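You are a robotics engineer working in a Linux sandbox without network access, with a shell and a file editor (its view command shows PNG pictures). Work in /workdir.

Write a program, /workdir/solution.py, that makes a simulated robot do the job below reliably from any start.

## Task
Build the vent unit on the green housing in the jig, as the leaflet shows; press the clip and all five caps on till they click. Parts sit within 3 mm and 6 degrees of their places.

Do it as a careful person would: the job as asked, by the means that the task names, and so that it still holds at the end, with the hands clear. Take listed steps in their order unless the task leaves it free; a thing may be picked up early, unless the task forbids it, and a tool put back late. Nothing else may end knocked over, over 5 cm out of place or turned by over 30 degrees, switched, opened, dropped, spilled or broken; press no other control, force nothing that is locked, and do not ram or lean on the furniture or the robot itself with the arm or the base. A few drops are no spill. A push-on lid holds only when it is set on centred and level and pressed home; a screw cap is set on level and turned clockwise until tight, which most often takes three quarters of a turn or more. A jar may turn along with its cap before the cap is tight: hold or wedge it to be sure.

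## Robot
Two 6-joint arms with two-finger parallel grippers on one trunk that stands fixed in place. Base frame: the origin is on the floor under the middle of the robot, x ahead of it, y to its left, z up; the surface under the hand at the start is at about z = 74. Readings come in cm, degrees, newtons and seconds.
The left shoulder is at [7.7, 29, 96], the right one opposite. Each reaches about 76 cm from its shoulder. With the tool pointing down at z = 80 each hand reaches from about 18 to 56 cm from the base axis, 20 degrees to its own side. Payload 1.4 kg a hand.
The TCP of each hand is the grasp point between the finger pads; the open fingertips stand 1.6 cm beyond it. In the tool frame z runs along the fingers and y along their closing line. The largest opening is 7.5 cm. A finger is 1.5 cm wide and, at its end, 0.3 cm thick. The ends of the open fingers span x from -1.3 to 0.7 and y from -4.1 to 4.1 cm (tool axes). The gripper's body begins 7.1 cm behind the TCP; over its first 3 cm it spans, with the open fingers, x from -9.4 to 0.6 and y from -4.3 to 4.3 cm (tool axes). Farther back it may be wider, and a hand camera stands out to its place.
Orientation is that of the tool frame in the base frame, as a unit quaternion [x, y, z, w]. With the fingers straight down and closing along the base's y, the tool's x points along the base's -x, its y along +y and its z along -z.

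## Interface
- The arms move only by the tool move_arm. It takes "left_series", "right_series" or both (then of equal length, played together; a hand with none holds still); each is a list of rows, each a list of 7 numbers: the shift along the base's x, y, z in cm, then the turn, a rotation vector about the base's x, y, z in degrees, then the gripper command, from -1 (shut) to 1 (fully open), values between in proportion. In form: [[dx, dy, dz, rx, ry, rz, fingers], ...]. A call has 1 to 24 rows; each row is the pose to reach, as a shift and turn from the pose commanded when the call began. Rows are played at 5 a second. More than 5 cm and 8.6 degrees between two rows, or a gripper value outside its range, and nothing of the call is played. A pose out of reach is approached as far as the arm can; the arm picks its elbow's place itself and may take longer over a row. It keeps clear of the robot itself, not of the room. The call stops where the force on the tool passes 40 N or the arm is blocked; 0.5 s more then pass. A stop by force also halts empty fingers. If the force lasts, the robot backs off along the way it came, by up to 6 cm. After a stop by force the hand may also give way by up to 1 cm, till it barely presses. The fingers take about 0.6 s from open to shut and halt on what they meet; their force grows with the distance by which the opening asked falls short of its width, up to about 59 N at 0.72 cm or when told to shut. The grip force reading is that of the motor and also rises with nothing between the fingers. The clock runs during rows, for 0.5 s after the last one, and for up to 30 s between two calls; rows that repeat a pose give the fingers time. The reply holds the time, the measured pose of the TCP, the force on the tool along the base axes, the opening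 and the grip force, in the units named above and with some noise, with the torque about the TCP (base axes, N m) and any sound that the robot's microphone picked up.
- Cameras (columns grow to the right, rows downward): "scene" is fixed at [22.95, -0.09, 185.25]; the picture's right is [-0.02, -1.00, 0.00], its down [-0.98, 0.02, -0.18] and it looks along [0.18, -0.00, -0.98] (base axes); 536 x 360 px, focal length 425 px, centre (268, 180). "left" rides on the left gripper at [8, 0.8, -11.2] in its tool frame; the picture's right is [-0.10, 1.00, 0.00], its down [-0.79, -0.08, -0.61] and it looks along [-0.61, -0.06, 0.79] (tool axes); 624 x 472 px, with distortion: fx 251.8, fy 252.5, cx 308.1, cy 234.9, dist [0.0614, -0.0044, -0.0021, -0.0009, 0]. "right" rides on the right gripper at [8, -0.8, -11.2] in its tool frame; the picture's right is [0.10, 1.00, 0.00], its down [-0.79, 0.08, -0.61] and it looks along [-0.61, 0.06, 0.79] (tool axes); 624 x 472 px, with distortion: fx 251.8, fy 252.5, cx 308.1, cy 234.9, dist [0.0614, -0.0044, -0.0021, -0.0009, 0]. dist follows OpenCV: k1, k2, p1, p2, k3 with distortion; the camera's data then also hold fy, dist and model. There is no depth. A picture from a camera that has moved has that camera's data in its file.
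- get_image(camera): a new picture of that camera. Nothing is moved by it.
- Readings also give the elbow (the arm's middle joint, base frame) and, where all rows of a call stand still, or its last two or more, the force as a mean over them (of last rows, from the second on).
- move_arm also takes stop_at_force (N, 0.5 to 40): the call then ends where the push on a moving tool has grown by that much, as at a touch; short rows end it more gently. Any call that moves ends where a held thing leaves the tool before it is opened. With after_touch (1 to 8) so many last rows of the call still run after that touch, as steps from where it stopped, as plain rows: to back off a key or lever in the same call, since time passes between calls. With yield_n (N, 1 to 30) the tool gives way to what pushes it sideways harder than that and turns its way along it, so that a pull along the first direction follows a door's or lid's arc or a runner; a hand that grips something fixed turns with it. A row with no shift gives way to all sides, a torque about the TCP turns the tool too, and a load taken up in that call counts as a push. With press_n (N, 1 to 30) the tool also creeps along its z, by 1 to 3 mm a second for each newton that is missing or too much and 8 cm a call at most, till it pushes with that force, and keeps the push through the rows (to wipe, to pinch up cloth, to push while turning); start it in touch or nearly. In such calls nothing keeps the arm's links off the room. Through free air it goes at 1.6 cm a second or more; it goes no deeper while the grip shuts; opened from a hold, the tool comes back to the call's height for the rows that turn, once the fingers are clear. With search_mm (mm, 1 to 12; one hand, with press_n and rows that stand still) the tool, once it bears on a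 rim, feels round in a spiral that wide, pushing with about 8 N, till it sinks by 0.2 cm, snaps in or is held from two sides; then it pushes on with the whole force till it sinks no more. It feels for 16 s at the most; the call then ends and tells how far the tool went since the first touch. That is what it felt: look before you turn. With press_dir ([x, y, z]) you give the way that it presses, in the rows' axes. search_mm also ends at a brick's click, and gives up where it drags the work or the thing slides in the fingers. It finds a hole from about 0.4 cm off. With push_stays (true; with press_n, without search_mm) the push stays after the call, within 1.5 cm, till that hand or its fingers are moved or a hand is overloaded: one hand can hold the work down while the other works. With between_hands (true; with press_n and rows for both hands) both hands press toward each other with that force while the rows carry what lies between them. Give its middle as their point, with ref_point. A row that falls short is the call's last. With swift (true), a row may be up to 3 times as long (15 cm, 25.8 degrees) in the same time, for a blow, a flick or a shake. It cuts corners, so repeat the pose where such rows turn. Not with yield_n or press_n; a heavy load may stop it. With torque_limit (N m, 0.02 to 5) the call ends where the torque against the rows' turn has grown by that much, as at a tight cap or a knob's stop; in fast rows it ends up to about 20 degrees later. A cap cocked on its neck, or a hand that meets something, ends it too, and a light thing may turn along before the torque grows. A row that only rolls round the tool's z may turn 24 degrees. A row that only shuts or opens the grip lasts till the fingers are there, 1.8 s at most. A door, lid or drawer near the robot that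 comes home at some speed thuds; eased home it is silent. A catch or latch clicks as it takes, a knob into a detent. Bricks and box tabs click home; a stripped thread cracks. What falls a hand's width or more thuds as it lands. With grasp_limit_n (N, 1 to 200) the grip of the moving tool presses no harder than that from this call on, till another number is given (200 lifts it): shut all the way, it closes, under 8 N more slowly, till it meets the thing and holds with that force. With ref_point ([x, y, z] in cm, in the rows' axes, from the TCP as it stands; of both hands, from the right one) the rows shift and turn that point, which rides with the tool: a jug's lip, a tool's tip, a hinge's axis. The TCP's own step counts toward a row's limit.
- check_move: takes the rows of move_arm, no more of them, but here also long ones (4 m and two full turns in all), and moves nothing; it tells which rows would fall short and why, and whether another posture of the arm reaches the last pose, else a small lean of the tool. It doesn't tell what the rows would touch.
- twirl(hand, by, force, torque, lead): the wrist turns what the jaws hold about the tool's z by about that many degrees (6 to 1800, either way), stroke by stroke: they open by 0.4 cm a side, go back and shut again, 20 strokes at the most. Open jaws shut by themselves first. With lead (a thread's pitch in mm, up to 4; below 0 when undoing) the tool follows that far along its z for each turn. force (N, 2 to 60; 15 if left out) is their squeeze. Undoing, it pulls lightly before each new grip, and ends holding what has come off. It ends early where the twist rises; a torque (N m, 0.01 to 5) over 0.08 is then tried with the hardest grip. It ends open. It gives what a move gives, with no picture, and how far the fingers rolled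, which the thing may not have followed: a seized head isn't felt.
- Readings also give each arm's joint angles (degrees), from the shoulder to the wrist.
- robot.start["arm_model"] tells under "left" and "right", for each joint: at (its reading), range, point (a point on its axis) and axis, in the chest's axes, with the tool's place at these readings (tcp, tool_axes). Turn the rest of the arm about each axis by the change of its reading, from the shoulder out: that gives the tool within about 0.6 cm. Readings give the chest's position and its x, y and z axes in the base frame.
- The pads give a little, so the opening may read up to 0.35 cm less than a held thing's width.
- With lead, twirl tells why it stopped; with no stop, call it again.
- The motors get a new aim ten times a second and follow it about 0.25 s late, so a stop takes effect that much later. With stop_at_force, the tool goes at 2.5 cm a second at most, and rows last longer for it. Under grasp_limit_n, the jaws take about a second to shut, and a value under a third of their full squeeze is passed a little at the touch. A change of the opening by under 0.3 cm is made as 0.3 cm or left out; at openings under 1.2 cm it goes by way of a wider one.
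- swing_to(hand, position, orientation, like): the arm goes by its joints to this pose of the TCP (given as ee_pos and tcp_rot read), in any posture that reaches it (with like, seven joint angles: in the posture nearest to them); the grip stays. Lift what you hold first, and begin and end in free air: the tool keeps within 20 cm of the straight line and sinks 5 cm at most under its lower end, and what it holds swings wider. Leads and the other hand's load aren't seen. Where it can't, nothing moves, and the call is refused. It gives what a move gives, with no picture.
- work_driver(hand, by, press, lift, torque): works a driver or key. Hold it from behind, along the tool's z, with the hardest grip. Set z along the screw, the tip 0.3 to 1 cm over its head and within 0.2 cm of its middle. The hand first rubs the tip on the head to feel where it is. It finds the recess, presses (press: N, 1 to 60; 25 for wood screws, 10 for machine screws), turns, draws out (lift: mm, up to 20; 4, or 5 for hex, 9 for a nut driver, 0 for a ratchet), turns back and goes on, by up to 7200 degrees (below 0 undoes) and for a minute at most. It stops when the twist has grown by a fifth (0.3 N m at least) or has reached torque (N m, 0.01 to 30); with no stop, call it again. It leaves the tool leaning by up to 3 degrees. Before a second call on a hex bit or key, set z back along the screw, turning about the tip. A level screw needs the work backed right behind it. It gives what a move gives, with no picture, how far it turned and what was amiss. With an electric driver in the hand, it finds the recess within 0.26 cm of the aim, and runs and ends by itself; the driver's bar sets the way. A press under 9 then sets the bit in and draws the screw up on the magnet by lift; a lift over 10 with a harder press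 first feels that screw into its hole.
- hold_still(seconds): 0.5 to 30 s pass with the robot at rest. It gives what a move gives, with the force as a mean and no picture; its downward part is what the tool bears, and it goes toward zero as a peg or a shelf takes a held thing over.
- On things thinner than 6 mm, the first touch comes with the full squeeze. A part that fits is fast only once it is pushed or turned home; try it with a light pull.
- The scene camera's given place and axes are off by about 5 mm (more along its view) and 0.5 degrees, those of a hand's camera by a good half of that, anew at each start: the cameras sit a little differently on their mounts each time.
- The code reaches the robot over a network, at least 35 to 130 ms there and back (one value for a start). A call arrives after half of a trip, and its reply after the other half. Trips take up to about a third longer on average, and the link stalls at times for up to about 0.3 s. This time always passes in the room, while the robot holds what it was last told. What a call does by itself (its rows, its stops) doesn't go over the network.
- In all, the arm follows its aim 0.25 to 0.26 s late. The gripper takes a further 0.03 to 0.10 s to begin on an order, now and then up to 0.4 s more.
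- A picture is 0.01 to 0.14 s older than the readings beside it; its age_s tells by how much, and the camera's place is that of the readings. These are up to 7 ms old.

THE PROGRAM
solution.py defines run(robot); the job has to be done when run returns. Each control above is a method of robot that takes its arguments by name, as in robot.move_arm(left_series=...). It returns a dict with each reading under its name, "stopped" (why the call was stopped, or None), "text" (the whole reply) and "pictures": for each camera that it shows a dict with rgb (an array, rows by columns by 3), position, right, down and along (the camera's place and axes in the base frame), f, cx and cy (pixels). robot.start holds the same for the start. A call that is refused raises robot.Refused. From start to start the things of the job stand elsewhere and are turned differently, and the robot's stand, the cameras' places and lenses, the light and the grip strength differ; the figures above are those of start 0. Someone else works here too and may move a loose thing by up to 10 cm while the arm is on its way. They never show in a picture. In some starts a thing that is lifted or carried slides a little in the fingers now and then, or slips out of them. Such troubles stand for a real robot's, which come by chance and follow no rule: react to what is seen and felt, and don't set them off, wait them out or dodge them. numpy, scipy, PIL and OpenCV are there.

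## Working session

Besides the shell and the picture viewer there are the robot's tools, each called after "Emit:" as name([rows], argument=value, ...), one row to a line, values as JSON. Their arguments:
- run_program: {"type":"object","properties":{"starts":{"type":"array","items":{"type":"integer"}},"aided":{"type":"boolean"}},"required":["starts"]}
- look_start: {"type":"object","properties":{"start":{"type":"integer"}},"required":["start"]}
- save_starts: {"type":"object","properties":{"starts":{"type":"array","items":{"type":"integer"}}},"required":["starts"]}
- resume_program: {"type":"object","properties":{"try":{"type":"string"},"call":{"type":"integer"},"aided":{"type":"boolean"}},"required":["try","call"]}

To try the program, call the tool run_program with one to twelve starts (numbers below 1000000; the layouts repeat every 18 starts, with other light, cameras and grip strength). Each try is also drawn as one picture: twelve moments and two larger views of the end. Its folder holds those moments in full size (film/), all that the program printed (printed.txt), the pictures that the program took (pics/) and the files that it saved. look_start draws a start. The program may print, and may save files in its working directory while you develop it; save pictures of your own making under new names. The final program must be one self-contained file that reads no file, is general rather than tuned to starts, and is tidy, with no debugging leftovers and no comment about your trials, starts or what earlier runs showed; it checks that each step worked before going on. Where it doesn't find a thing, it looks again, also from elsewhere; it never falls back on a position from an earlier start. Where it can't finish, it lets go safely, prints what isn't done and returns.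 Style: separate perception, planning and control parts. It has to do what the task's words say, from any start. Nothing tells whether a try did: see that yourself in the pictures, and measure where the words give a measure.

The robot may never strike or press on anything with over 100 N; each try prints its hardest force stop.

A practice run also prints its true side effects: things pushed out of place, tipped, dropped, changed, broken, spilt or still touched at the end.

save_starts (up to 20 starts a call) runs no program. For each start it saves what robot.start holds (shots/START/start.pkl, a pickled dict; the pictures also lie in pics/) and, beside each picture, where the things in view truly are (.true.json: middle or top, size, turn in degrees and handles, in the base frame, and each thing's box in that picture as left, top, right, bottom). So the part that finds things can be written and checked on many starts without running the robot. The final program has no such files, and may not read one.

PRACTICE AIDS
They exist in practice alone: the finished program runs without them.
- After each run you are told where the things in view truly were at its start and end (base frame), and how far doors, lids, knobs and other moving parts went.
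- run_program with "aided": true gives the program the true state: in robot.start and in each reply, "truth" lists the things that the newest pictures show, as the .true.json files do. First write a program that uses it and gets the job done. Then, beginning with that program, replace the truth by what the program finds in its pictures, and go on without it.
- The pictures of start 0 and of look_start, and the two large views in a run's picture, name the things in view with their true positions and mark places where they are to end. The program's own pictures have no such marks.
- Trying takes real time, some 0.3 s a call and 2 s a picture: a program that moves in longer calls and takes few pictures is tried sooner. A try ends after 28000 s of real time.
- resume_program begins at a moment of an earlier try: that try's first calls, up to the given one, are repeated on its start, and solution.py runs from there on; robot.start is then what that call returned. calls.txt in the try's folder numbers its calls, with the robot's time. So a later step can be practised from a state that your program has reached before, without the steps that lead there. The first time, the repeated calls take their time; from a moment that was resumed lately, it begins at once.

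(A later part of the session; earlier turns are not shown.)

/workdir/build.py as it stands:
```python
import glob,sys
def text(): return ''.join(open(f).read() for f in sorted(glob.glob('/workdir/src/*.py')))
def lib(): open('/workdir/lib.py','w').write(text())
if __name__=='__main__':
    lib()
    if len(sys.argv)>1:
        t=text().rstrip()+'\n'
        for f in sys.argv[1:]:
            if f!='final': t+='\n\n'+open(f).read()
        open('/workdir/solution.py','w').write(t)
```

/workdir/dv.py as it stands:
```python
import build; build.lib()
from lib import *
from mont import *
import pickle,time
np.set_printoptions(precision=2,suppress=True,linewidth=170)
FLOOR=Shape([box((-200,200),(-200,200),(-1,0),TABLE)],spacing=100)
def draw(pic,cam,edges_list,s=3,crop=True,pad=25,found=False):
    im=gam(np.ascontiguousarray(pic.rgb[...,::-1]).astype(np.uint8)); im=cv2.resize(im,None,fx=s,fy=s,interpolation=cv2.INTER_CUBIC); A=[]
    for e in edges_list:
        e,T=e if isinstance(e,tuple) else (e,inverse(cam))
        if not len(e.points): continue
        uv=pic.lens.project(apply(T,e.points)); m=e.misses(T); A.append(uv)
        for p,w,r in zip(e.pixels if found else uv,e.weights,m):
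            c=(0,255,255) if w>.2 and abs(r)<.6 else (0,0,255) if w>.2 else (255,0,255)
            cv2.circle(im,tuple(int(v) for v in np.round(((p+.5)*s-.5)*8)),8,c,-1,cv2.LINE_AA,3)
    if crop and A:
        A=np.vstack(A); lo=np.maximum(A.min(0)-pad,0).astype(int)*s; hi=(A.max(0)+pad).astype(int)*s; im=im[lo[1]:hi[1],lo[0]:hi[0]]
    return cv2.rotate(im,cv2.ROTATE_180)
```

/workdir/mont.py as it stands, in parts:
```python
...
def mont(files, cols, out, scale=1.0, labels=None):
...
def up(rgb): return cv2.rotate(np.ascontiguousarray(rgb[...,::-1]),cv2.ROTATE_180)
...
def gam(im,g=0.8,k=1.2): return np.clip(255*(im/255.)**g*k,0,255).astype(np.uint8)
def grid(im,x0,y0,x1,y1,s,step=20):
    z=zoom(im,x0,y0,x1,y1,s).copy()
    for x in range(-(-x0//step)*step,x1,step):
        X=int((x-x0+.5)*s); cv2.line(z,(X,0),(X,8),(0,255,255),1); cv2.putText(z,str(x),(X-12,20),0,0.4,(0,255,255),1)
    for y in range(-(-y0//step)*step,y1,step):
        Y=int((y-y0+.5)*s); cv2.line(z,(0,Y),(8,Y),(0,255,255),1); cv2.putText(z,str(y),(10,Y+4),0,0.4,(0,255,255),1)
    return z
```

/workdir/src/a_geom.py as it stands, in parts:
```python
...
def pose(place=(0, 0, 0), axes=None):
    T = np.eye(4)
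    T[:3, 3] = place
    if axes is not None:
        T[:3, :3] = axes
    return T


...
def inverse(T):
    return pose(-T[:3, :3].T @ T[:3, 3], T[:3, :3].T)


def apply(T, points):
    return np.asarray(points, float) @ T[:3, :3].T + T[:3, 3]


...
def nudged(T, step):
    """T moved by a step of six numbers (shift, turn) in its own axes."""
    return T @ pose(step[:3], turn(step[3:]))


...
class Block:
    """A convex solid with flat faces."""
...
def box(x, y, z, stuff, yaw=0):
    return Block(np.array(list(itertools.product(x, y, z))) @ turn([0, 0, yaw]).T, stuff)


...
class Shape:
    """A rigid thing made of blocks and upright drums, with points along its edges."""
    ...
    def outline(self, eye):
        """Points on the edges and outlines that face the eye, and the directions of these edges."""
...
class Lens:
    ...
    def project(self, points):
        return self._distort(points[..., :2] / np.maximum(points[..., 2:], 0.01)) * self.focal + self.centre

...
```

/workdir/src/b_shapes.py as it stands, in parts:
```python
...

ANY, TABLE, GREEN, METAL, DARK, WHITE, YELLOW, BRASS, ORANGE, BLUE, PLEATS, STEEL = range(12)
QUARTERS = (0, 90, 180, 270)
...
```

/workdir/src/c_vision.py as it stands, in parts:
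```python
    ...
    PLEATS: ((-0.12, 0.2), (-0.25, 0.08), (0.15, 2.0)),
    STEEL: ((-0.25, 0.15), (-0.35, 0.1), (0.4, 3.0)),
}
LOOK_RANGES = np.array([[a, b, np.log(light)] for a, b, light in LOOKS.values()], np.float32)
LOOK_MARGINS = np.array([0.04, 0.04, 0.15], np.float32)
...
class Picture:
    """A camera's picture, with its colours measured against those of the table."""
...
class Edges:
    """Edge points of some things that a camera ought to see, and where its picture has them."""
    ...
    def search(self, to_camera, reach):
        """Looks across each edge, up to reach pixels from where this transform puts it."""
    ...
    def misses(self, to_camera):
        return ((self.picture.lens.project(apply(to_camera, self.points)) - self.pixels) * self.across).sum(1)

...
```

```bash
cd /workdir && cat ba.py t1.py kin.py exlib.py; cat solution.py | tail -80
```

```text
from dv import *
def bundle(views,make,dim,free,others=lambda v:[],iters=3,extra=(),reach=2.5,spread=None):
    """views: dicts with pic, cam (pose in shape axes), grp. Refines dims and poses."""
    dim=dict(dim); groups=sorted(set(v['grp'] for v in views)); ex={(g,n):0. for g in groups for n in extra}
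    for it in range(iters):
        S=Shape(make(dim)); Sd=[Shape(make({**dim,k:dim[k]+1e-3})) for k in free]
        n=len(free)+len(ex); N=np.zeros((n,n)); b=np.zeros(n); back=[]; allr=[]
        for v in views:
            pic,cam=v['pic'],v['cam']; e=Edges(pic,cam,[(S,np.eye(4))]+others(v),[0]); Ti=inverse(cam); e.search(Ti,reach if it==0 else 1.5); v['e']=e
            if len(e.points)<10: back.append(None); continue
            r=e.misses(Ti); pr=lambda X,T=Ti:(pic.lens.project(apply(T,X))*e.across).sum(1); p0=pr(e.points)
            Jc=np.stack([(pr(e.points,inverse(nudged(cam,1e-3*u)))-p0)/1e-3 for u in np.eye(6)],1)
            Jd=np.zeros((len(r),n))
            for j,s in enumerate(Sd):
                X=s.outline(cam[:3,3])[0]
                if len(X)==len(S.outline(cam[:3,3])[0]): Jd[:,j]=np.clip((pr(X[e.ids])-p0)/1e-3,-99,99)
            xy=(pic.lens.project(apply(Ti,e.points))-pic.lens.centre)
            for j,(g,nm) in enumerate(ex):
                if g!=v['grp']: continue
                col={'bias':np.tanh(e.contrast/30),'f':(xy*e.across).sum(1)/100,'cx':e.across[:,0],'cy':e.across[:,1],'k1':(xy*e.across).sum(1)*(xy**2).sum(1)/252**2/100}[nm]
                Jd[:,len(free)+j]=col; r=r+col*ex[g,nm]
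            w=e.weights/(1+(r/.7)**2)**2; allr.append(r[e.weights>.25])
            A=Jc.T@(Jc*w[:,None])+(np.diag(1/np.square(spread)) if spread is not None else 1e-3*np.eye(6)); B=Jc.T@(Jd*w[:,None]); a=Jc.T@(w*r); Ai=np.linalg.inv(A)
            N+=Jd.T@(Jd*w[:,None])-B.T@Ai@B; b+=Jd.T@(w*r)-B.T@Ai@a; back.append((Ai,B,a))
        N+=np.eye(n)*1.0; dx=-np.linalg.solve(N,b)
        for v,t in zip(views,back):
            if t: v['cam']=nudged(v['cam'],-t[0]@(t[2]+t[1]@dx))
        for k,d in zip(free,dx): dim[k]+=d
        for k,d in zip(ex,dx[len(free):]): ex[k]+=d
        r=np.concatenate(allr); print(it,'mad %.3f'%(1.48*np.median(abs(r))),flush=True)
    sd=np.sqrt(np.diag(np.linalg.inv(N)))
    print(', '.join(f'{k}={dim[k]:.3f}'+(f'(±{s:.2f})' if s>.03 else '') for k,s in zip(free,sd)))
    for g in groups:
        if extra: print(g,{n:round(float(ex[g,n]),3) for n in extra})
    return dim
if __name__=='__main__':
    cams=pickle.load(open('cams.pkl','rb')); views=[]
    for run,H in(('004_start1',[41.8,15.3,74]),('004_start0',[51.8,5.3,74])):
        for k,l in enumerate(pickle.load(open(f'runs/{run}/log.pkl','rb'))['log']):
            if k%2==0: views.append(dict(pic=Picture(l['pictures'][l['cam']]),cam=inverse(pose(H))@cams[run,k][0],grp=(run,l['cam'])))
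    free=[k for k in DIM if k not in('base','screw','screw_r','plate_top')]
    d=bundle(views,jig_solids,DIM,free,lambda v:[(FLOOR,np.eye(4))],4,('bias',))
    d=bundle(views,jig_solids,d,free,lambda v:[(FLOOR,np.eye(4))],3,('bias','f','cx','cy','k1'))
from dv import *
def coarse(pic,cam,things):
    u,v=np.meshgrid(np.arange(2,624,4)-.5,np.arange(2,472,4)-.5); rays=pic.lens.rays(np.stack([u,v],-1).reshape(-1,2))
    st=cast(things,cam[:3,3],rays@cam[:3,:3].T)[1]
    G=cv2.GaussianBlur(pic.map_of(GREEN),(0,0),2); M=cv2.GaussianBlur(pic.map_of(TABLE),(0,0),2)
    rg=rays[st==GREEN][::2]; rm=rays[(st==METAL)|(st==DARK)][::2]
    def score(w):
        R=turn(w); out=0
        for r,mp in((rg,2*G-1),(rm,.5-G-M)):
            p=pic.lens.project(r@R); out+=map_coordinates(mp,[p[:,1],p[:,0]],order=0,cval=0).sum()
        return out
    best=np.zeros(3)
    for st_,n in((3,2),(1,1),(.4,1)):
        best=max((best+st_*np.array(k) for k in itertools.product(range(-n,n+1),repeat=3)),key=score)
    return nudged(cam,np.r_[0,0,0,best])
if __name__=='__main__':
  jig=Shape(jig_solids()); out={}
  for run,H in(('004_start1',[41.8,15.3,74]),('004_start0',[51.8,5.3,74])):
    D=pickle.load(open(f'runs/{run}/log.pkl','rb'))['log']; things=[(jig,pose(H)),(FLOOR,pose([0,0,74]))]; ims=[]
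    for k,l in enumerate(D):
        pic=Picture(l['pictures'][l['cam']]); c0=coarse(pic,pic.given,things); t0=time.time()
        cam,cov,e=fit_camera(pic,c0,things,[0],11,(1,1,1,3,3,3))
        cam,cov,e=fit_camera(pic,cam,things,[0],3.5,(1,1,1,3,3,3))
        m=e.misses(inverse(cam)); ok=(e.weights>.25)&(abs(m)<1)
        if k%4==0 or e.support(inverse(cam))<.6: print(k,l['cam'],cam[:3,3]-pic.given[:3,3],turn_of(cam[:3,:3]@pic.given[:3,:3].T),len(m),'sup %.2f rms %.2f t %.2f'%(e.support(inverse(cam)),m[ok].std(),time.time()-t0))
        out[run,k]=(cam,e.support(inverse(cam)))
        if k in(11,22,17,30): ims.append(draw(pic,cam,[e],3))
    mont(ims,2,f'v/{run}.png')
  pickle.dump(out,open('cams.pkl','wb'))
import numpy as np
from scipy.spatial.transform import Rotation as Rot
class Kin:
    def __init__(s, m, chest):
        s.idx=[0,1,3,4,5,6]
        s.at=np.array(m['at'])[s.idx]; s.rng=np.array(m['range'])[s.idx]
        s.pt=np.array(m['point'])[s.idx]+chest; s.ax=np.array(m['axis'])[s.idx]
        s.ax/=np.linalg.norm(s.ax,axis=1)[:,None]
        s.p=np.array(m['tcp'])+chest; s.R=Rot.from_matrix(np.array(m['tool_axes']).T).as_matrix()
    def fk(s,q,jac=False):
        R=np.eye(3); t=np.zeros(3); A=[];P=[]
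        for i in range(6):
            A.append(R@s.ax[i]); P.append(R@s.pt[i]+t)
            Ri=Rot.from_rotvec(s.ax[i]*np.radians(q[i]-s.at[i])).as_matrix()
            t=R@(s.pt[i]-Ri@s.pt[i])+t; R=R@Ri
        p=R@s.p+t; Rt=R@s.R
        if jac:
            A=np.array(A);P=np.array(P)
            return p,Rt,np.vstack([np.cross(A,p-P).T,A.T]),P
        return p,Rt
    def ik(s,p,R,q0=None,n=60):
        q=(s.at if q0 is None else np.array(q0)).copy()
        for _ in range(n):
            pp,RR,J,_p=s.fk(q,True)
            e=np.r_[p-pp,20*Rot.from_matrix(R@RR.T).as_rotvec()]
            if np.linalg.norm(e)<0.005: break
            J=J.copy();J[3:]*=20
            dq=np.degrees(J.T@np.linalg.solve(J@J.T+0.5*np.eye(6),e))
            dq*=min(1,20/np.abs(dq).max())
            q=np.clip(q+dq,s.rng[:,0],s.rng[:,1])
        return q,np.linalg.norm(e)
DOWN=np.diag([-1.,1,-1])
def ori(yaw,lean):
    return Rot.from_euler('ZY',[yaw,-lean],degrees=True).as_matrix()@DOWN
import numpy as np
from scipy.spatial.transform import Rotation as Rot
class Kin:
    def __init__(s, m, chest):
        s.idx=[0,1,3,4,5,6]
        s.at=np.array(m['at'])[s.idx]; s.rng=np.array(m['range'])[s.idx]
        s.pt=np.array(m['point'])[s.idx]+chest; s.ax=np.array(m['axis'])[s.idx]
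        s.ax/=np.linalg.norm(s.ax,axis=1)[:,None]
        s.p=np.array(m['tcp'])+chest; s.R=Rot.from_matrix(np.array(m['tool_axes']).T).as_matrix()
    def fk(s,q,jac=False):
        R=np.eye(3); t=np.zeros(3); A=[];P=[]
        for i in range(6):
            A.append(R@s.ax[i]); P.append(R@s.pt[i]+t)
            Ri=Rot.from_rotvec(s.ax[i]*np.radians(q[i]-s.at[i])).as_matrix()
            t=R@(s.pt[i]-Ri@s.pt[i])+t; R=R@Ri
        p=R@s.p+t; Rt=R@s.R
        if jac:
            A=np.array(A);P=np.array(P)
            return p,Rt,np.vstack([np.cross(A,p-P).T,A.T]),P
        return p,Rt
    def ik(s,p,R,q0=None,n=60):
        q=(s.at if q0 is None else np.array(q0)).copy()
        for _ in range(n):
            pp,RR,J,_p=s.fk(q,True)
            e=np.r_[p-pp,20*Rot.from_matrix(R@RR.T).as_rotvec()]
            if np.linalg.norm(e)<0.005: break
            J=J.copy();J[3:]*=20
            dq=np.degrees(J.T@np.linalg.solve(J@J.T+0.5*np.eye(6),e))
            dq*=min(1,20/np.abs(dq).max())
            q=np.clip(q+dq,s.rng[:,0],s.rng[:,1])
        return q,np.linalg.norm(e)
DOWN=np.diag([-1.,1,-1])
def ori(yaw,lean):
    return Rot.from_euler('ZY',[yaw,-lean],degrees=True).as_matrix()@DOWN
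import pickle,time
class A:
    def __init__(s,robot,h):
        s.r=robot;s.h=h;s.last=robot.start
        s.K=Kin(robot.start['arm_model'][h],np.array(robot.start['chest position']))
        s.sync(robot.start); s.g=1; s.base=np.array([6,30 if h=='left' else -30])
    def sync(s,r):
        s.p=np.array(r[s.h+'_ee_pos'],float); s.R=Rot.from_quat(r[s.h+'_tcp_rot']).as_matrix()
    def ok(s,p,R):
        q,e=s.K.ik(np.array(p,float),R); 
        return e<0.05 and q[2]>28 and np.all(q>s.K.rng[:,0]+3) and np.all(q<s.K.rng[:,1]-3)
    def az(s,p): return np.degrees(np.arctan2(p[1]-s.base[1],p[0]-s.base[0]))
    def go(s,p,R=None,g=None,step=4,hold=0,quiet=False,**kw):
        p=np.array(p,float); R=s.R if R is None else R
        if not s.ok(p,R): print('skip',s.h,p); return None
        if g is not None: s.g=g
        rv=Rot.from_matrix(R@s.R.T).as_rotvec(degrees=True); dp=p-s.p
        n=int(max(1,np.ceil(np.linalg.norm(dp)/step),np.ceil(np.linalg.norm(rv)/7)))
        rows=[[*(dp*k/n),*(rv*k/n),s.g] for k in range(1,n+1)]
        rows+=[rows[-1]]*hold
        rows=[[float(x) for x in r] for r in rows]
        r=s.r.move_arm(**{s.h+'_series':rows},**kw); s.p=p;s.R=R;s.last=r
        m=np.array(r[s.h+'_ee_pos']); Rm=Rot.from_quat(r[s.h+'_tcp_rot']).as_matrix()
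        if not quiet: print(s.h,'t',r['t'],'cmd',p.round(2),'err',(m-p).round(2),Rot.from_matrix(Rm@R.T).as_rotvec(degrees=True).round(1),'F',r[s.h+'_contact_force'],r['stopped'])
        if r['stopped']: s.sync(r)
        MOVES.append((s.h,p,R,r))
        return r
LOG=[];MOVES=[]
def snap(arm,name,cam=None):
    r=arm.r.get_image(camera=cam or arm.h); r['name']=name; r['cam']=cam or arm.h; r['read']=arm.last; LOG.append(r); return r
def dump(robot):
    pickle.dump(dict(log=LOG,moves=MOVES,start=robot.start),open('log.pkl','wb'))
            if np.linalg.norm(e)<0.005: break
            J=J.copy();J[3:]*=20
            dq=np.degrees(J.T@np.linalg.solve(J@J.T+0.5*np.eye(6),e))
            dq*=min(1,20/np.abs(dq).max())
            q=np.clip(q+dq,s.rng[:,0],s.rng[:,1])
        return q,np.linalg.norm(e)
DOWN=np.diag([-1.,1,-1])
def ori(yaw,lean):
    return Rot.from_euler('ZY',[yaw,-lean],degrees=True).as_matrix()@DOWN
import pickle,time
class A:
    def __init__(s,robot,h):
        s.r=robot;s.h=h;s.last=robot.start
        s.K=Kin(robot.start['arm_model'][h],np.array(robot.start['chest position']))
        s.sync(robot.start); s.g=1; s.base=np.array([6,30 if h=='left' else -30])
    def sync(s,r):
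        s.p=np.array(r[s.h+'_ee_pos'],float); s.R=Rot.from_quat(r[s.h+'_tcp_rot']).as_matrix()
    def ok(s,p,R):
        q,e=s.K.ik(np.array(p,float),R); 
        return e<0.05 and q[2]>28 and np.all(q>s.K.rng[:,0]+3) and np.all(q<s.K.rng[:,1]-3)
    def az(s,p): return np.degrees(np.arctan2(p[1]-s.base[1],p[0]-s.base[0]))
    def go(s,p,R=None,g=None,step=4,hold=0,quiet=False,**kw):
        p=np.array(p,float); R=s.R if R is None else R
        if not s.ok(p,R): print('skip',s.h,p); return None
        if g is not None: s.g=g
        rv=Rot.from_matrix(R@s.R.T).as_rotvec(degrees=True); dp=p-s.p
        n=int(max(1,np.ceil(np.linalg.norm(dp)/step),np.ceil(np.linalg.norm(rv)/7)))
        rows=[[*(dp*k/n),*(rv*k/n),s.g] for k in range(1,n+1)]
        rows+=[rows[-1]]*hold
        rows=[[float(x) for x in r] for r in rows]
        r=s.r.move_arm(**{s.h+'_series':rows},**kw); s.p=p;s.R=R;s.last=r
        m=np.array(r[s.h+'_ee_pos']); Rm=Rot.from_quat(r[s.h+'_tcp_rot']).as_matrix()
        if not quiet: print(s.h,'t',r['t'],'cmd',p.round(2),'err',(m-p).round(2),Rot.from_matrix(Rm@R.T).as_rotvec(degrees=True).round(1),'F',r[s.h+'_contact_force'],r['stopped'])
        if r['stopped']: s.sync(r)
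        MOVES.append((s.h,p,R,r))
        return r
LOG=[];MOVES=[]
def snap(arm,name,cam=None):
    r=arm.r.get_image(camera=cam or arm.h); r['name']=name; r['cam']=cam or arm.h; r['read']=arm.last; LOG.append(r); return r
def dump(robot):
    pickle.dump(dict(log=LOG,moves=MOVES,start=robot.start),open('log.pkl','wb'))
def run(robot):
    L=A(robot,'left');R=A(robot,'right')
    H=np.array([41.8,15.3,76])
    def grips(arm,name,gs):
        for g in gs:
            arm.go(arm.p,g=g,hold=4,quiet=True); snap(arm,name)
        arm.go(arm.p,g=1,hold=3,quiet=True)
    def close(arm,P,name,views):
        for dyaw,lean,back,h in views:
            yaw=arm.az(P)+dyaw; d=np.array([np.cos(np.radians(yaw)),np.sin(np.radians(yaw)),0])
            p=np.array([P[0],P[1],74+h])+d*back
            if arm.go(p,ori(yaw,lean),hold=1,quiet=True): snap(arm,name)
        arm.go(arm.p+[0,0,5],quiet=True)
    V=[(0,0,2,6),(30,25,5,6),(-30,40,7,7),(0,-15,1,6)]
    R.go([30,-30,98],ori(0,0))
    L.go(H+[-9,-2,10],ori(0,-8)); grips(L,'fingers',[1,.5,0,-.5,-.8,-1])
    L.go(H+[0,2,9],ori(0,0)); snap(L,'pair')
    for p,yaw,lean in(([42,-1,90],70,35),([30,2,90],40,30),([50,2,88],95,35)):
        R.go(np.array(p)+[0,-8,3],ori(yaw,lean))
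        if R.go(p,ori(yaw,lean),hold=1):
            for g in(1,-.6):
                L.go(L.p,g=g,hold=4,quiet=True); snap(R,'side'); LOG[-1]['other']=L.last
        R.go(np.array(p)+[0,-8,3],ori(yaw,lean))
    L.go(L.p+[0,0,4],g=1)
    R.go([35,-20,95],ori(0,0))
    close(L,[56.7,13],'dust',[(0,20,2,9),(30,35,5,9)])
    L.go([35,20,90],ori(0,0))
    close(L,[27.5,21.2],'bush',V[:2]+[(20,40,7,9)]+V[3:]); close(L,[22.3,26.1],'clip',[(0,0,2,6),(0,-15,1,6),(40,15,4,6)])
    close(L,[33.9,45.2],'cover',[(0,0,4,9),(30,25,5,9),(-30,40,7,10),(-60,10,5,9)])
    L.go([42,42,90],ori(0,10))
    close(L,[50.8,41.2],'rack',[(0,10,0,12),(-30,20,2,11),(-60,25,3,11),(-85,30,3,11),(30,30,3,11),(60,30,0,11),(-15,35,3,12)])
    L.go([30,45,98],ori(0,0))
    R.go([38,-2,88],ori(45,5)); R.go([35,6,86],ori(55,-8)); grips(R,'fingers',[1,.5,0,-.5,-.8,-1])
    R.go([42,-8,88],ori(30,10))
    close(R,[47.7,-1.5],'cap',[(-20,10,0,6),(-30,25,2,6),(-40,40,5,7)])
    close(R,[60.4,-13.1],'fan',[(0,30,2,7),(-20,40,4,7),(20,40,4,7),(0,15,-5,8)])
    close(R,[43.4,-23],'damper',V)
    R.go([35,-25,95],ori(0,0))
    dump(robot)
```

View /workdir/start0/pics/000_scene.png

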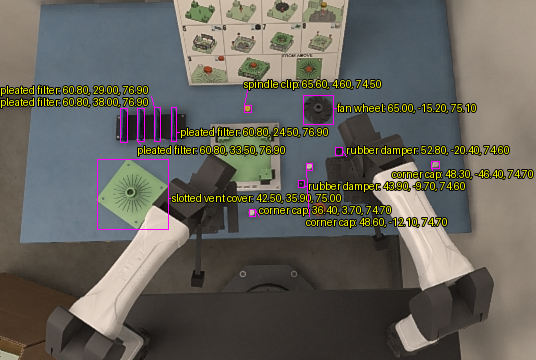

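```bash
cd /workdir && python3 -c "
from dv import *
D=pickle.load(open('runs/005_start1/log.pkl','rb'))['log']
ims=[gam(up(D[k]['pictures'][D[k]['cam']]['rgb'])) for k in (0,3,5,8,9,12)]
mont(ims,3,'v/a.png',1.0,labels=[0,3,5,8,9,12])
"; cat shots/1/pics/000_scene.true.json | head -60
```

```text
{"time_s": 0.0, "things": [{"name": "brass bush", "centre": [27.5, 21.2, 75.2], "size": [2.0, 2.0, 2.5], "yaw": -34.0, "tilt": 0, "foot_top_z": [74.0, 76.5], "box": [300, 230, 310, 246]}, {"name": "fan wheel", "centre": [60.4, -13.1, 75.1], "size": [8.4, 8.4, 2.2], "yaw": 136.0, "tilt": 0, "foot_top_z": [74.0, 76.2], "box": [201, 157, 231, 171]}, {"name": "pleated filter", "centre": [50.8, 48.0, 76.9], "size": [8.4, 0.5, 3.5], "yaw": 0.0, "tilt": 0, "foot_top_z": [75.2, 78.7], "box": [88, 276, 141, 306]}, {"name": "rubber damper", "centre": [43.4, -23.0, 74.6], "size": [1.8, 1.8, 1.2], "yaw": -8.0, "tilt": 0, "foot_top_z": [74.0, 75.2], "box": [281, 155, 287, 161]}, {"name": "pleated filter", "centre": [50.8, 43.5, 76.9], "size": [8.4, 0.5, 3.5], "yaw": 0.0, "tilt": 0, "foot_top_z": [75.2, 78.7], "box": [106, 260, 157, 289]}, {"name": "rubber damper", "centre": [37.6, -23.1, 74.6], "size": [1.8, 1.8, 1.2], "yaw": 10.0, "tilt": 0, "foot_top_z": [74.0, 75.2], "box": [301, 157, 307, 163]}, {"name": "pleated filter", "centre": [50.8, 39.0, 76.9], "size": [8.4, 0.5, 3.5], "yaw": 0.0, "tilt": 0, "foot_top_z": [75.2, 78.7], "box": [122, 246, 170, 273]}, {"name": "rubber damper", "centre": [32.5, -35.2, 74.6], "size": [1.8, 1.8, 1.2], "yaw": 124.0, "tilt": 0, "foot_top_z": [74.0, 75.2]}, {"name": "pleated filter", "centre": [50.8, 34.5, 76.9], "size": [8.4, 0.5, 3.5], "yaw": 0.0, "tilt": 0, "foot_top_z": [75.2, 78.7], "box": [137, 233, 183, 259]}, {"name": "rubber damper", "centre": [25.8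, 12.5, 74.6], "size": [1.8, 1.8, 1.2], "yaw": -39.0, "tilt": 0, "foot_top_z": [74.0, 75.2], "box": [317, 217, 326, 226]}, {"name": "slotted vent cover", "centre": [33.9, 45.2, 75.0], "size": [14.0, 14.0, 2.1], "yaw": 98.0, "tilt": 0, "foot_top_z": [74.0, 76.1], "box": [166, 283, 280, 356]}, {"name": "spindle clip", "centre": [22.3, 26.1, 74.5], "size": [1.8, 1.8, 1.0], "yaw": 116.0, "tilt": 0, "foot_top_z": [74.0, 74.9], "box": [322, 254, 333, 263]}, {"name": "corner cap", "centre": [31.4, -13.7, 74.7], "size": [1.6, 1.6, 1.4], "yaw": -36.0, "tilt": 0, "foot_top_z": [74.0, 75.4], "box": [316, 170, 322, 177]}, {"name": "corner cap", "centre": [31.2, 13.8, 74.7], "size": [1.6, 1.6, 1.4], "yaw": 152.0, "tilt": 0, "foot_top_z": [74.0, 75.4], "box": [291, 216, 299, 225]}, {"name": "corner cap", "centre": [47.7, -1.5, 74.7], "size": [1.6, 1.6, 1.4], "yaw": 132.0, "tilt": 0, "foot_top_z": [74.0, 75.4], "box": [242, 180, 248, 188]}, {"name": "corner cap", "centre": [31.7, -1.8, 74.7], "size": [1.6, 1.6, 1.4], "yaw": 115.0, "tilt": 0, "foot_top_z": [74.0, 75.4], "box": [305, 187, 312, 195]}]}
```

View /workdir/v/a.png

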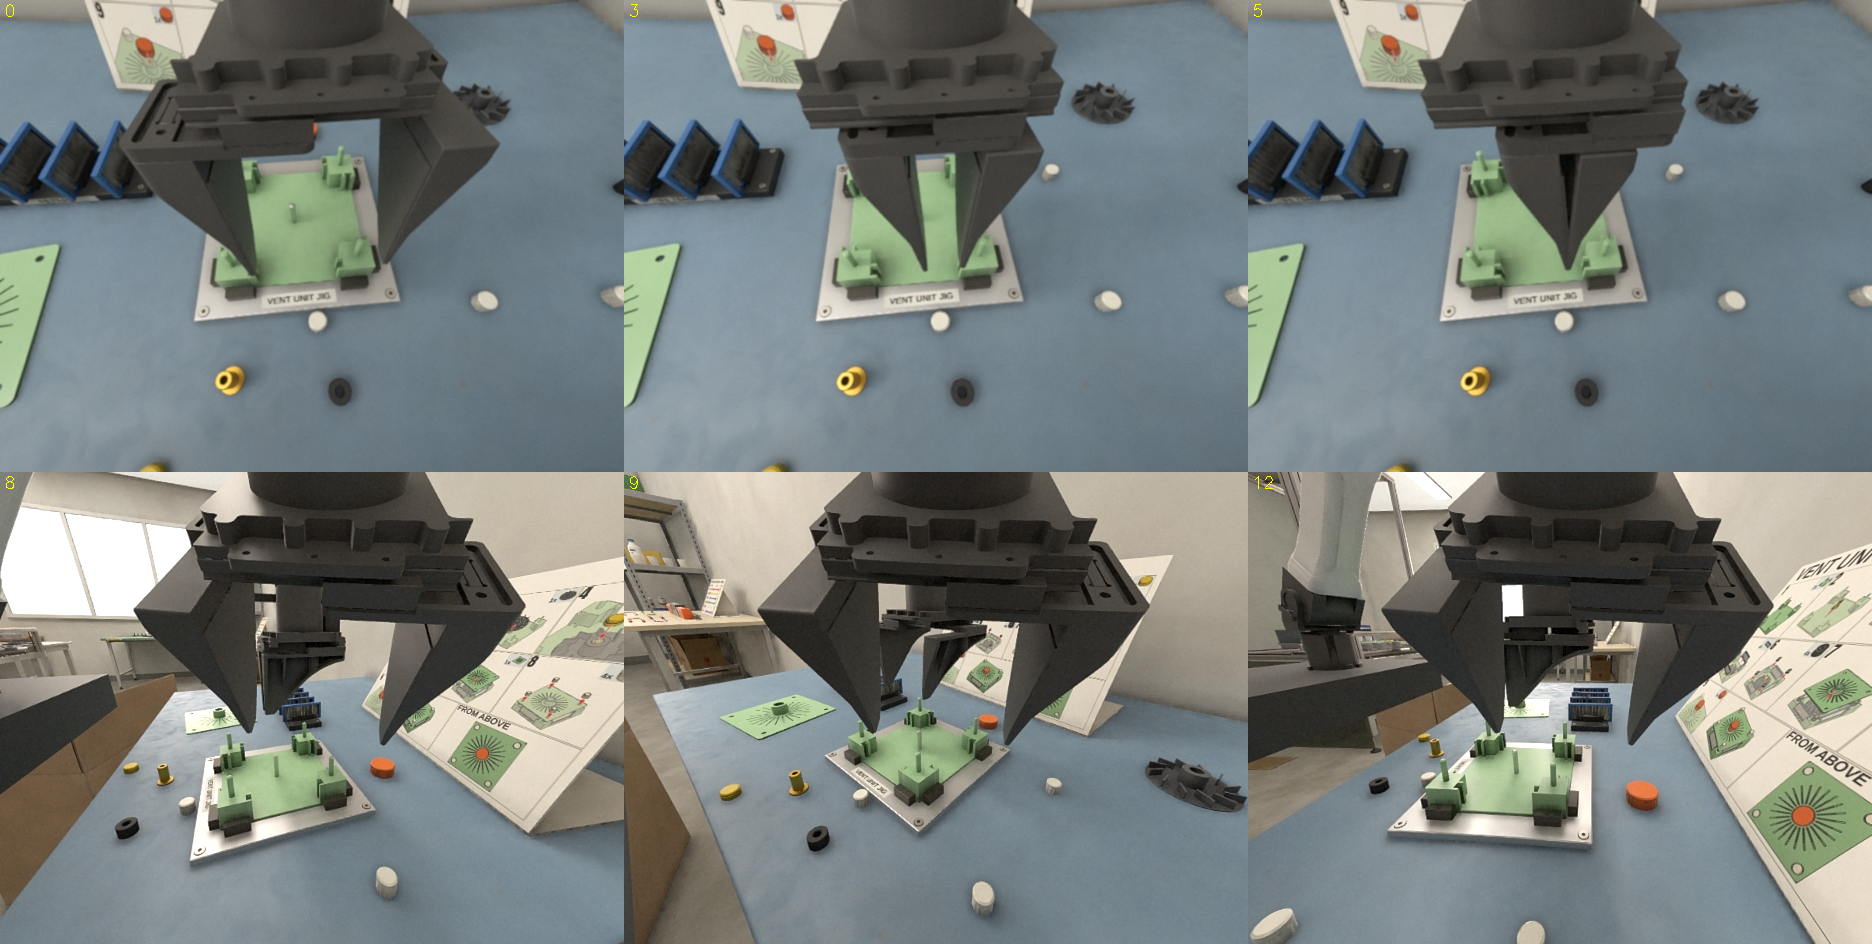

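```bash
cd /workdir && python3 -c "
from dv import *
D=pickle.load(open('runs/005_start1/log.pkl','rb'))['log']
ks=(13,15,16,19,22,23,26,28,39,42,43,47)
ims=[gam(up(D[k]['pictures'][D[k]['cam']]['rgb']))[150:] for k in ks]
mont(ims,3,'v/a.png',1.0,labels=ks)
"
```

```text
(no output)
```

View /workdir/v/a.png

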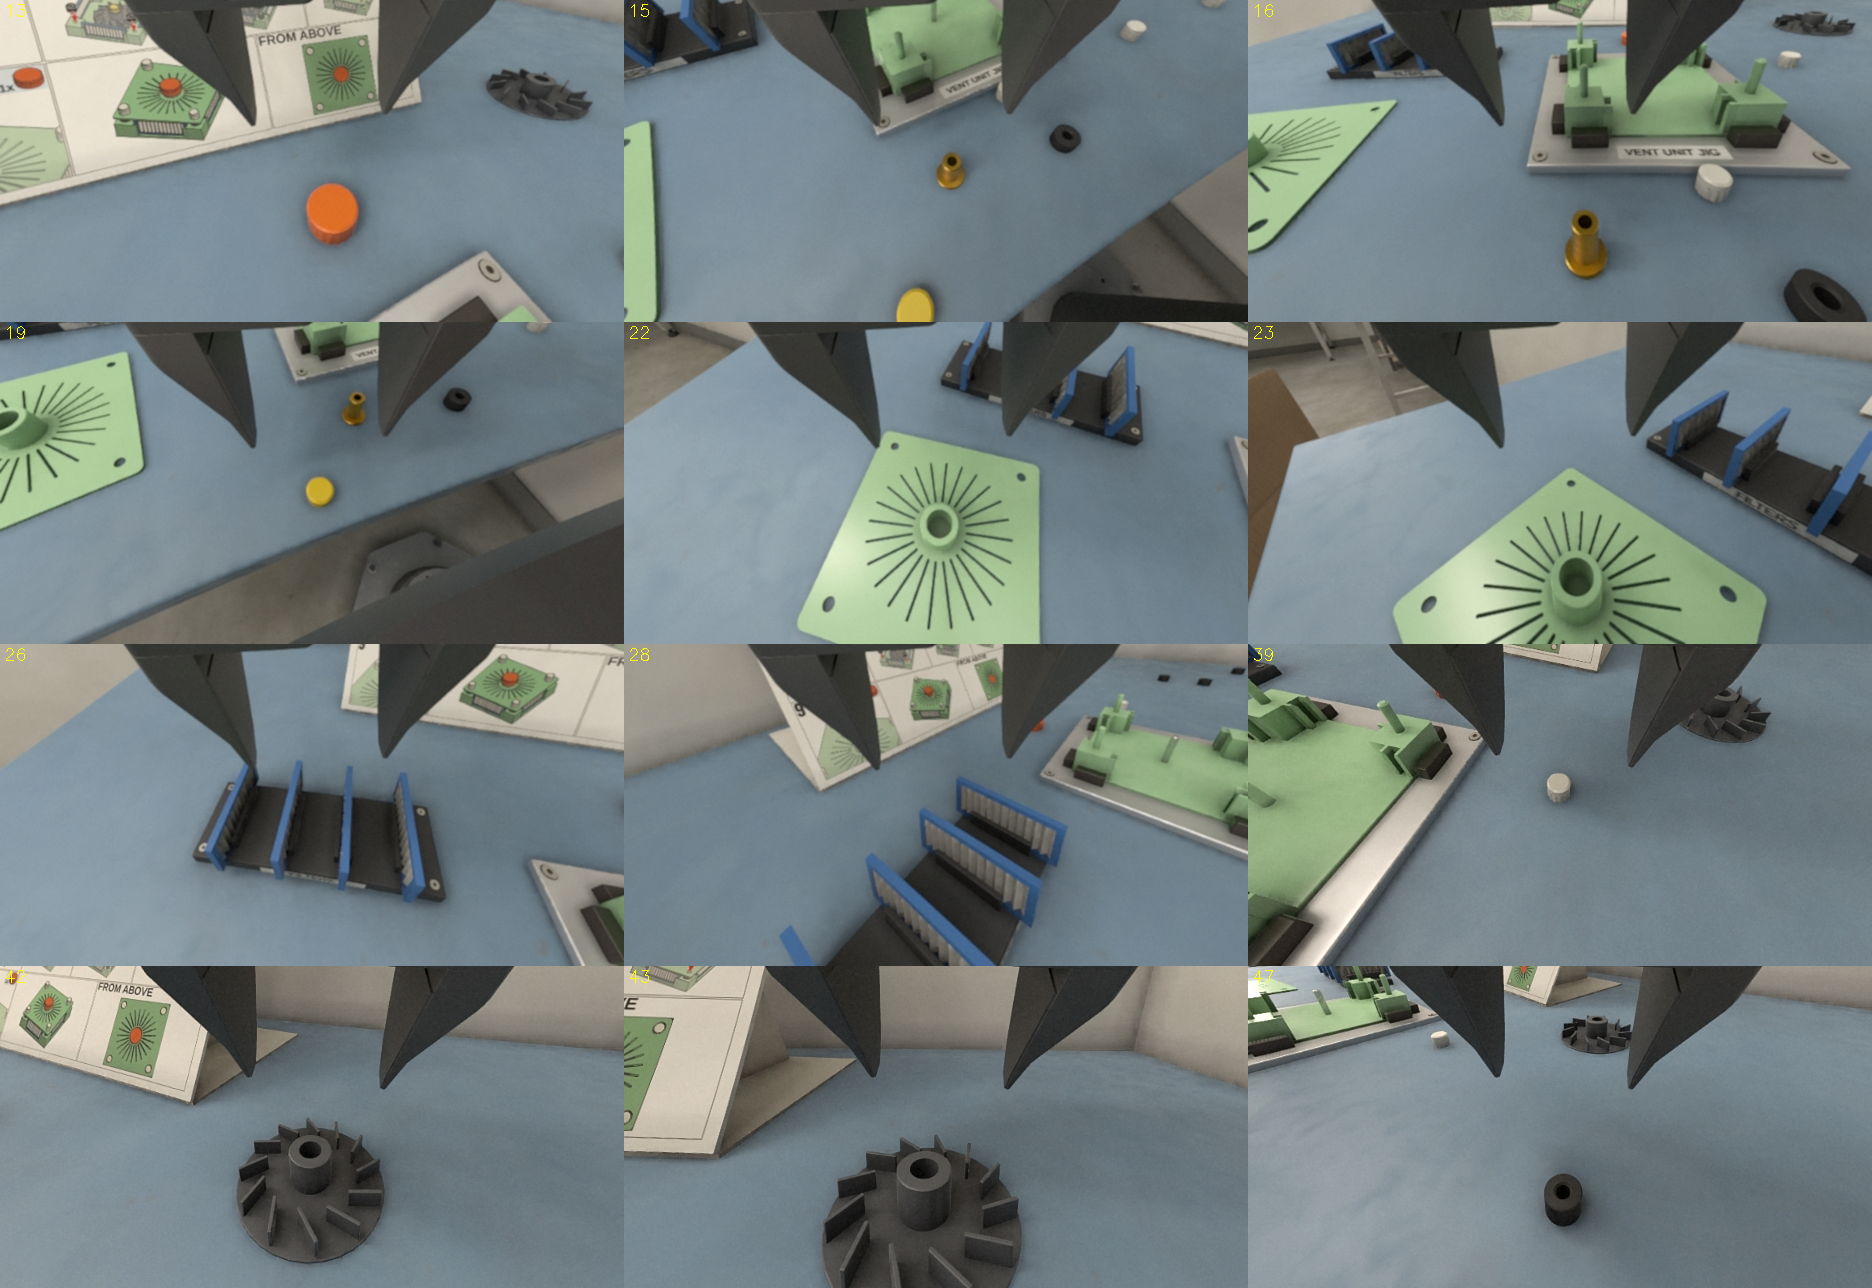

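```bash
cd /workdir && python3 -c "
from dv import *
D=pickle.load(open('runs/005_start1/log.pkl','rb'))['log']
a=gam(up(D[44]['pictures']['right']['rgb']),0.6,1.3)
b=gam(up(D[36]['pictures']['right']['rgb']),0.6,1.3)
mont([grid(a,120,0,540,290,3),grid(b,160,0,460,290,3)],2,'v/a.png',1.0)
"; cat fr.py | head -60
```

```text
from dv import *
from kin import Kin
for run in('004_start1','004_start0'):
    L=pickle.load(open(f'runs/{run}/log.pkl','rb'))
    for h in('left','right'):
        K=Kin(L['start']['arm_model'][h],np.array(L['start']['chest position'])); prev=None; E=[];Dq=[]
        for k,(hh,p,R,r) in enumerate(L['moves']):
            if hh!=h: continue
            q0=np.array(r[h+'_joint angles'])[K.idx]
            qc,_=K.ik(p,R,q0); qm,_=K.ik(np.array(r[h+'_ee_pos']),Rotation.from_quat(r[h+'_tcp_rot']).as_matrix(),q0)
            if prev is not None:
                d=qc-prev[0]
                if abs(d).max()>2: E.append(qc-qm); Dq.append(d)
                elif run[-1]=='1' and k<48: print('dc',d,'dm',qm-prev[1],'lag',qc-qm)
            prev=qc,qm
        E=np.array(E);Dq=np.array(Dq)
        print(run,h)
        for i in range(6):
            a=E[Dq[:,i]>1.5,i]; b=E[Dq[:,i]<-1.5,i]; print('  J',i,'up %.2f±%.2f down %.2f±%.2f'%(a.mean(),a.std(),b.mean(),b.std()))
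```

View /workdir/v/a.png

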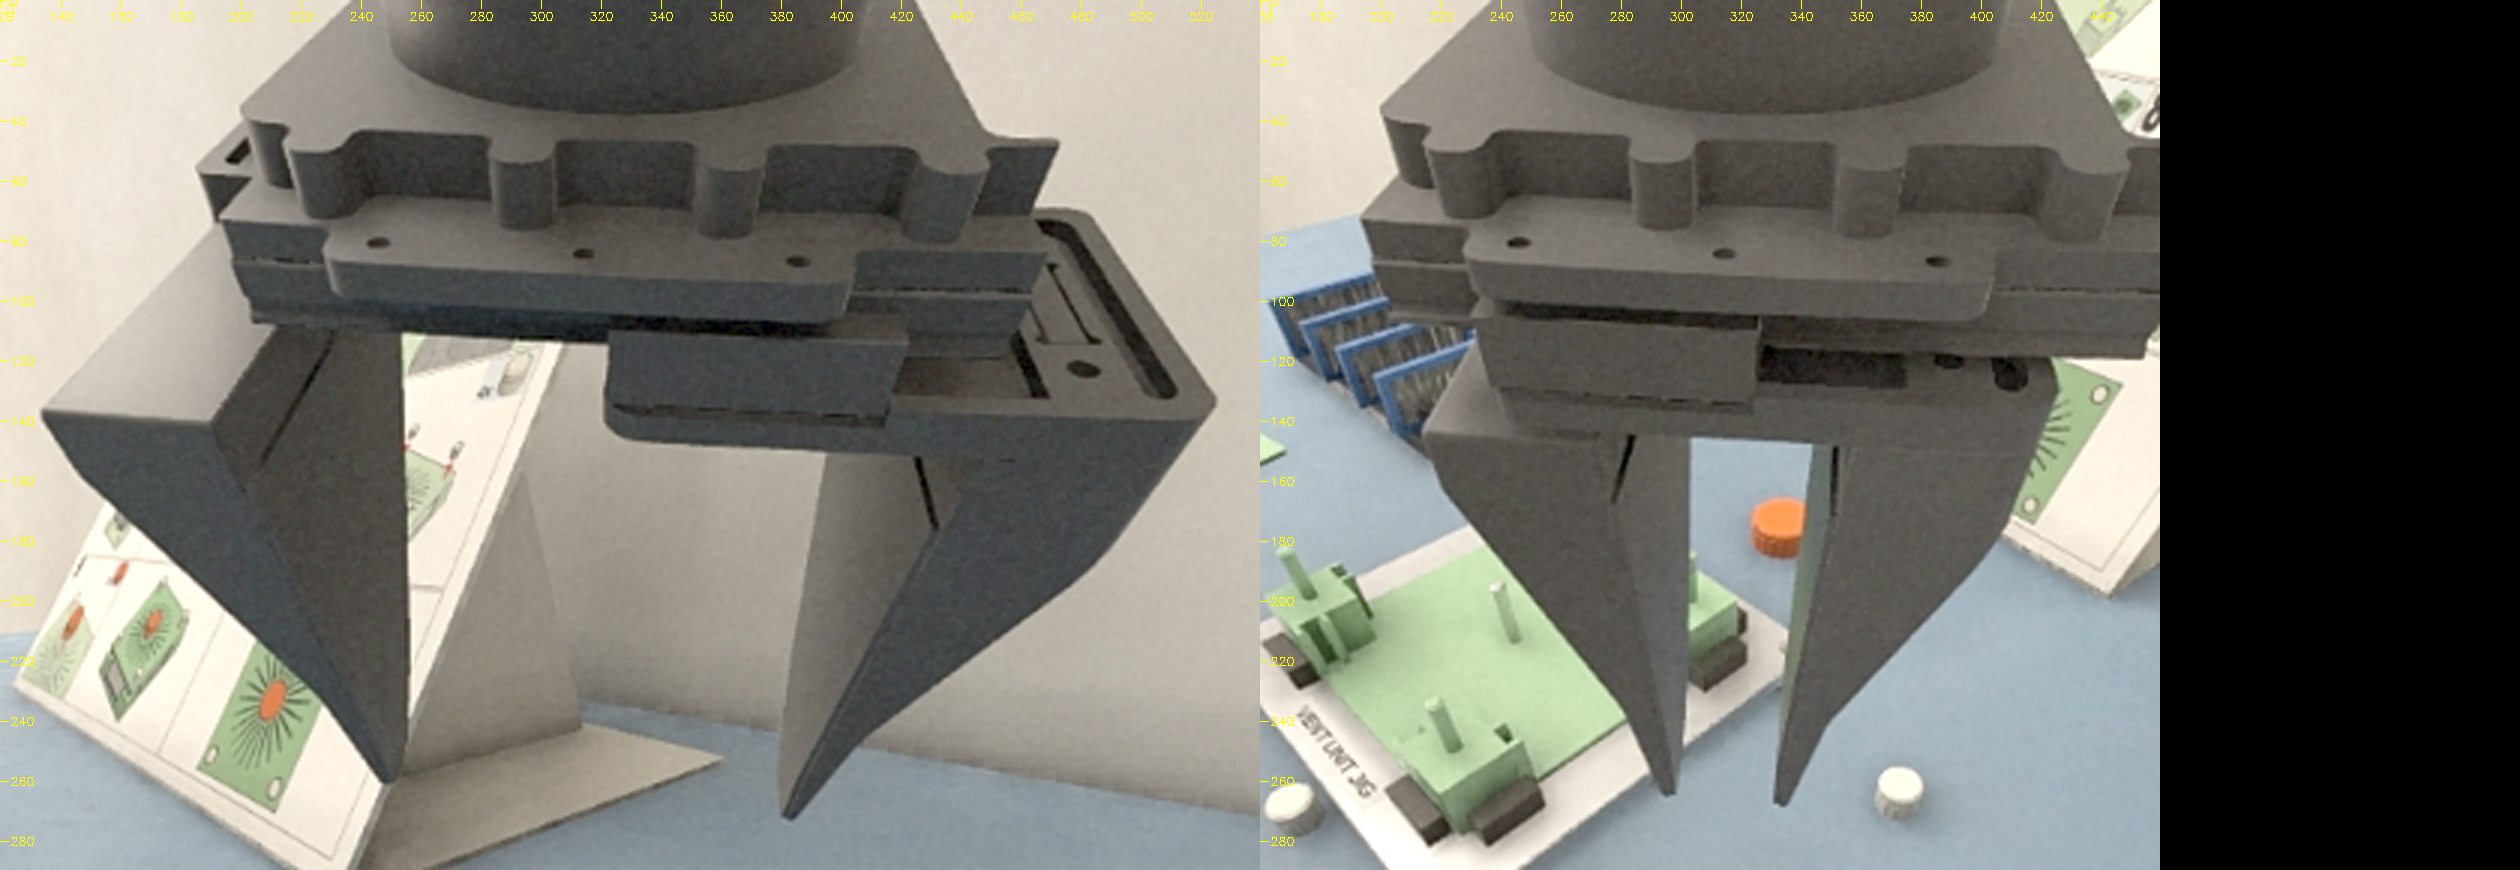

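```bash
cd /workdir && cat >> src/a_geom.py <<'E'
E
python3 - <<'E'
import re
s=open('/workdir/src/b_shapes.py').read()
s=s.replace("PLEATS, STEEL = range(12)","PLEATS, STEEL, FINGER = range(13)")
open('/workdir/src/b_shapes.py','w').write(s)
s=open('/workdir/src/c_vision.py').read()
s=s.replace("""    STEEL: ((-0.25, 0.15), (-0.35, 0.1), (0.4, 3.0)),
""","""    STEEL: ((-0.25, 0.15), (-0.35, 0.1), (0.4, 3.0)),
    FINGER: ((-0.25, 0.2), (-0.22, 0.15), (0.03, 1.0)),
""")
open('/workdir/src/c_vision.py','w').write(s)
E
cat > ff.py <<'E'
from dv import *
def finger(d,side):
    S=[(d['z0'],d['f0'],d['b0'],d['t0'],d['i0']),(d['z1'],d['f1'],d['b1'],d['t1'],0),(-2.8,d['f2'],d['b2'],d['t2'],d['i2']),(-4.3,d['f2'],d['b3'],d['t3'],d['i3']),(d['z4'],d['f2'],d['b4'],d['t4'],d['i4']),(-6.4,d['f2'],-9.4,d['t5'],.3)]
    sec=[[(x,side*y,z) for x in(f,b) for y in(i,t)] for z,f,b,t,i in S]
    return [Block(a+b,FINGER) for a,b in zip(sec,sec[1:])]
D0=dict(z0=1.6,f0=.45,b0=-.6,t0=.13,i0=0,z1=-1.1,f1=.55,b1=-2.7,t1=.6,f2=.55,b2=-4.2,t2=1.3,i2=.05,b3=-6.1,t3=1.95,i3=.15,z4=-5.2,b4=-9.3,t4=2.3,i4=.2,t5=2.55)
BODY=Shape([box((-9.4,.7),(-4.5,4.5),(-9,-5.8),FINGER)],spacing=100)
def mount(h):
    s=1 if h=='left' else -1
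    return pose([8,.8*s,-11.2],Rotation.from_euler('ZXY',[90+5.58*s,-37.72,0],degrees=True).as_matrix())
def make(d,w): 
    return Shape([Block(b.corners+[0,s*w/2,0],FINGER) for s in(-1,1) for b in finger(d,s)],spacing=.2)
if __name__=='__main__':
    views=[]
    for k in range(18):
        s=pickle.load(open(f'shots/{k}/start.pkl','rb'))
        for h in('left','right'): views.append(dict(pic=Picture(s['pictures'][h]),grp=(k,h),w=7.5,h=h))
    D=pickle.load(open('runs/005_start1/log.pkl','rb'))['log']
    for k in(1,2,3,4,9,13,16,22,34,35,36,37,44,47):
        l=D[k]; h=l['cam']; views.append(dict(pic=Picture(l['pictures'][h]),grp=(1,h),w=l['read'][h+'_gripper_width'] if l['read'][h+'_gripper_width']<7.4 else 7.5,h=h))
    groups=sorted(set(v['grp'] for v in views)); err={g:np.zeros(6) for g in groups}; d=dict(D0)
    free=[k for k in d if k not in('z0',)]
    for it,reach in enumerate((8,8,5,4,3,2,1.5,1.5)):
        ws=set(v['w'] for v in views); S={w:make(d,w) for w in ws}; fr=free if it>1 else []
        Sd={w:[make({**d,k:d[k]+1e-3},w) for k in fr] for w in ws}
        n=len(fr)+6*len(groups); N=np.zeros((n,n)); b=np.zeros(n); allr=[]
        for v in views:
            cam=nudged(mount(v['h']),err[v['grp']]); pic=v['pic']
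            e=Edges(pic,cam,[(S[v['w']],np.eye(4)),(BODY,np.eye(4))],[0]); Ti=inverse(cam); e.search(Ti,reach); v['e']=e; v['cam']=cam
            e.weights=e.weights*(e.stuffs[0]!=e.stuffs[1])*(e.points[:,2]>-4.6)
            r=e.misses(Ti); pr=lambda X,T=Ti:(pic.lens.project(apply(T,X))*e.across).sum(1); p0=pr(e.points)
            J=np.zeros((len(r),n)); g=len(fr)+6*groups.index(v['grp'])
            J[:,g:g+6]=np.stack([(pr(e.points,inverse(nudged(cam,1e-3*u)))-p0)/1e-3 for u in np.eye(6)],1)
            X0=S[v['w']].outline(cam[:3,3])[0]
            for j,s in enumerate(Sd[v['w']]):
                X=s.outline(cam[:3,3])[0]
                if len(X)==len(X0): c=(pr(X[e.ids])-p0)/1e-3; J[:,j]=np.where(abs(c)<60,c,0)
            sc=.5*reach; w=e.weights/(1+(r/sc)**2)**2/max(sc,1)**2*(1 if v['grp'][0]!=1 or v['w']<7 else .3); N+=J.T@(J*w[:,None]); b+=J.T@(w*r); allr.append(r[e.weights>.25])
        P=np.r_[np.full(len(fr),1/.4**2),np.tile(1/np.array([.2,.2,.2,.2,.2,.2])**2,len(groups))]
        x0=np.r_[[d[k]-D0[k] for k in fr],np.concatenate([err[g] for g in groups])]
        dx=-np.linalg.solve(N+np.diag(P),b+P*x0)
        for k,x in zip(fr,dx): d[k]+=x
        for j,g in enumerate(groups): err[g]+=dx[len(fr)+6*j:][:6]
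        print(it,'mad',1.48*np.median(abs(np.concatenate(allr))))
    print({k:round(float(v),2) for k,v in d.items()})
    E=np.array([err[g] for g in groups]); print(E.mean(0),E.std(0)); print(err[1,'left'],err[1,'right'])
    mont([draw(v['pic'],v['cam'],[v['e']],3) for v in [views[k] for k in(0,5,9,20,38,39,45,46)]],2,'v/a.png')
E
time python3 ff.py
```

```text
Traceback (most recent call last):
  File "/workdir/ff.py", line 7, in <module>
    BODY=Shape([box((-9.4,.7),(-4.5,4.5),(-9,-5.8),FINGER)],spacing=100)
  File "/workdir/lib.py", line 133, in __init__
    self.low, self.high = self.rows[:, :3].min(0) - 0.15, self.rows[:, :3].max(0) + 0.15
                          ~~~~~~~~~^^^^^^^
IndexError: too many indices for array: array is 1-dimensional, but 2 were indexed

real	0m0.605s
user	0m0.738s
sys	0m0.063s
```

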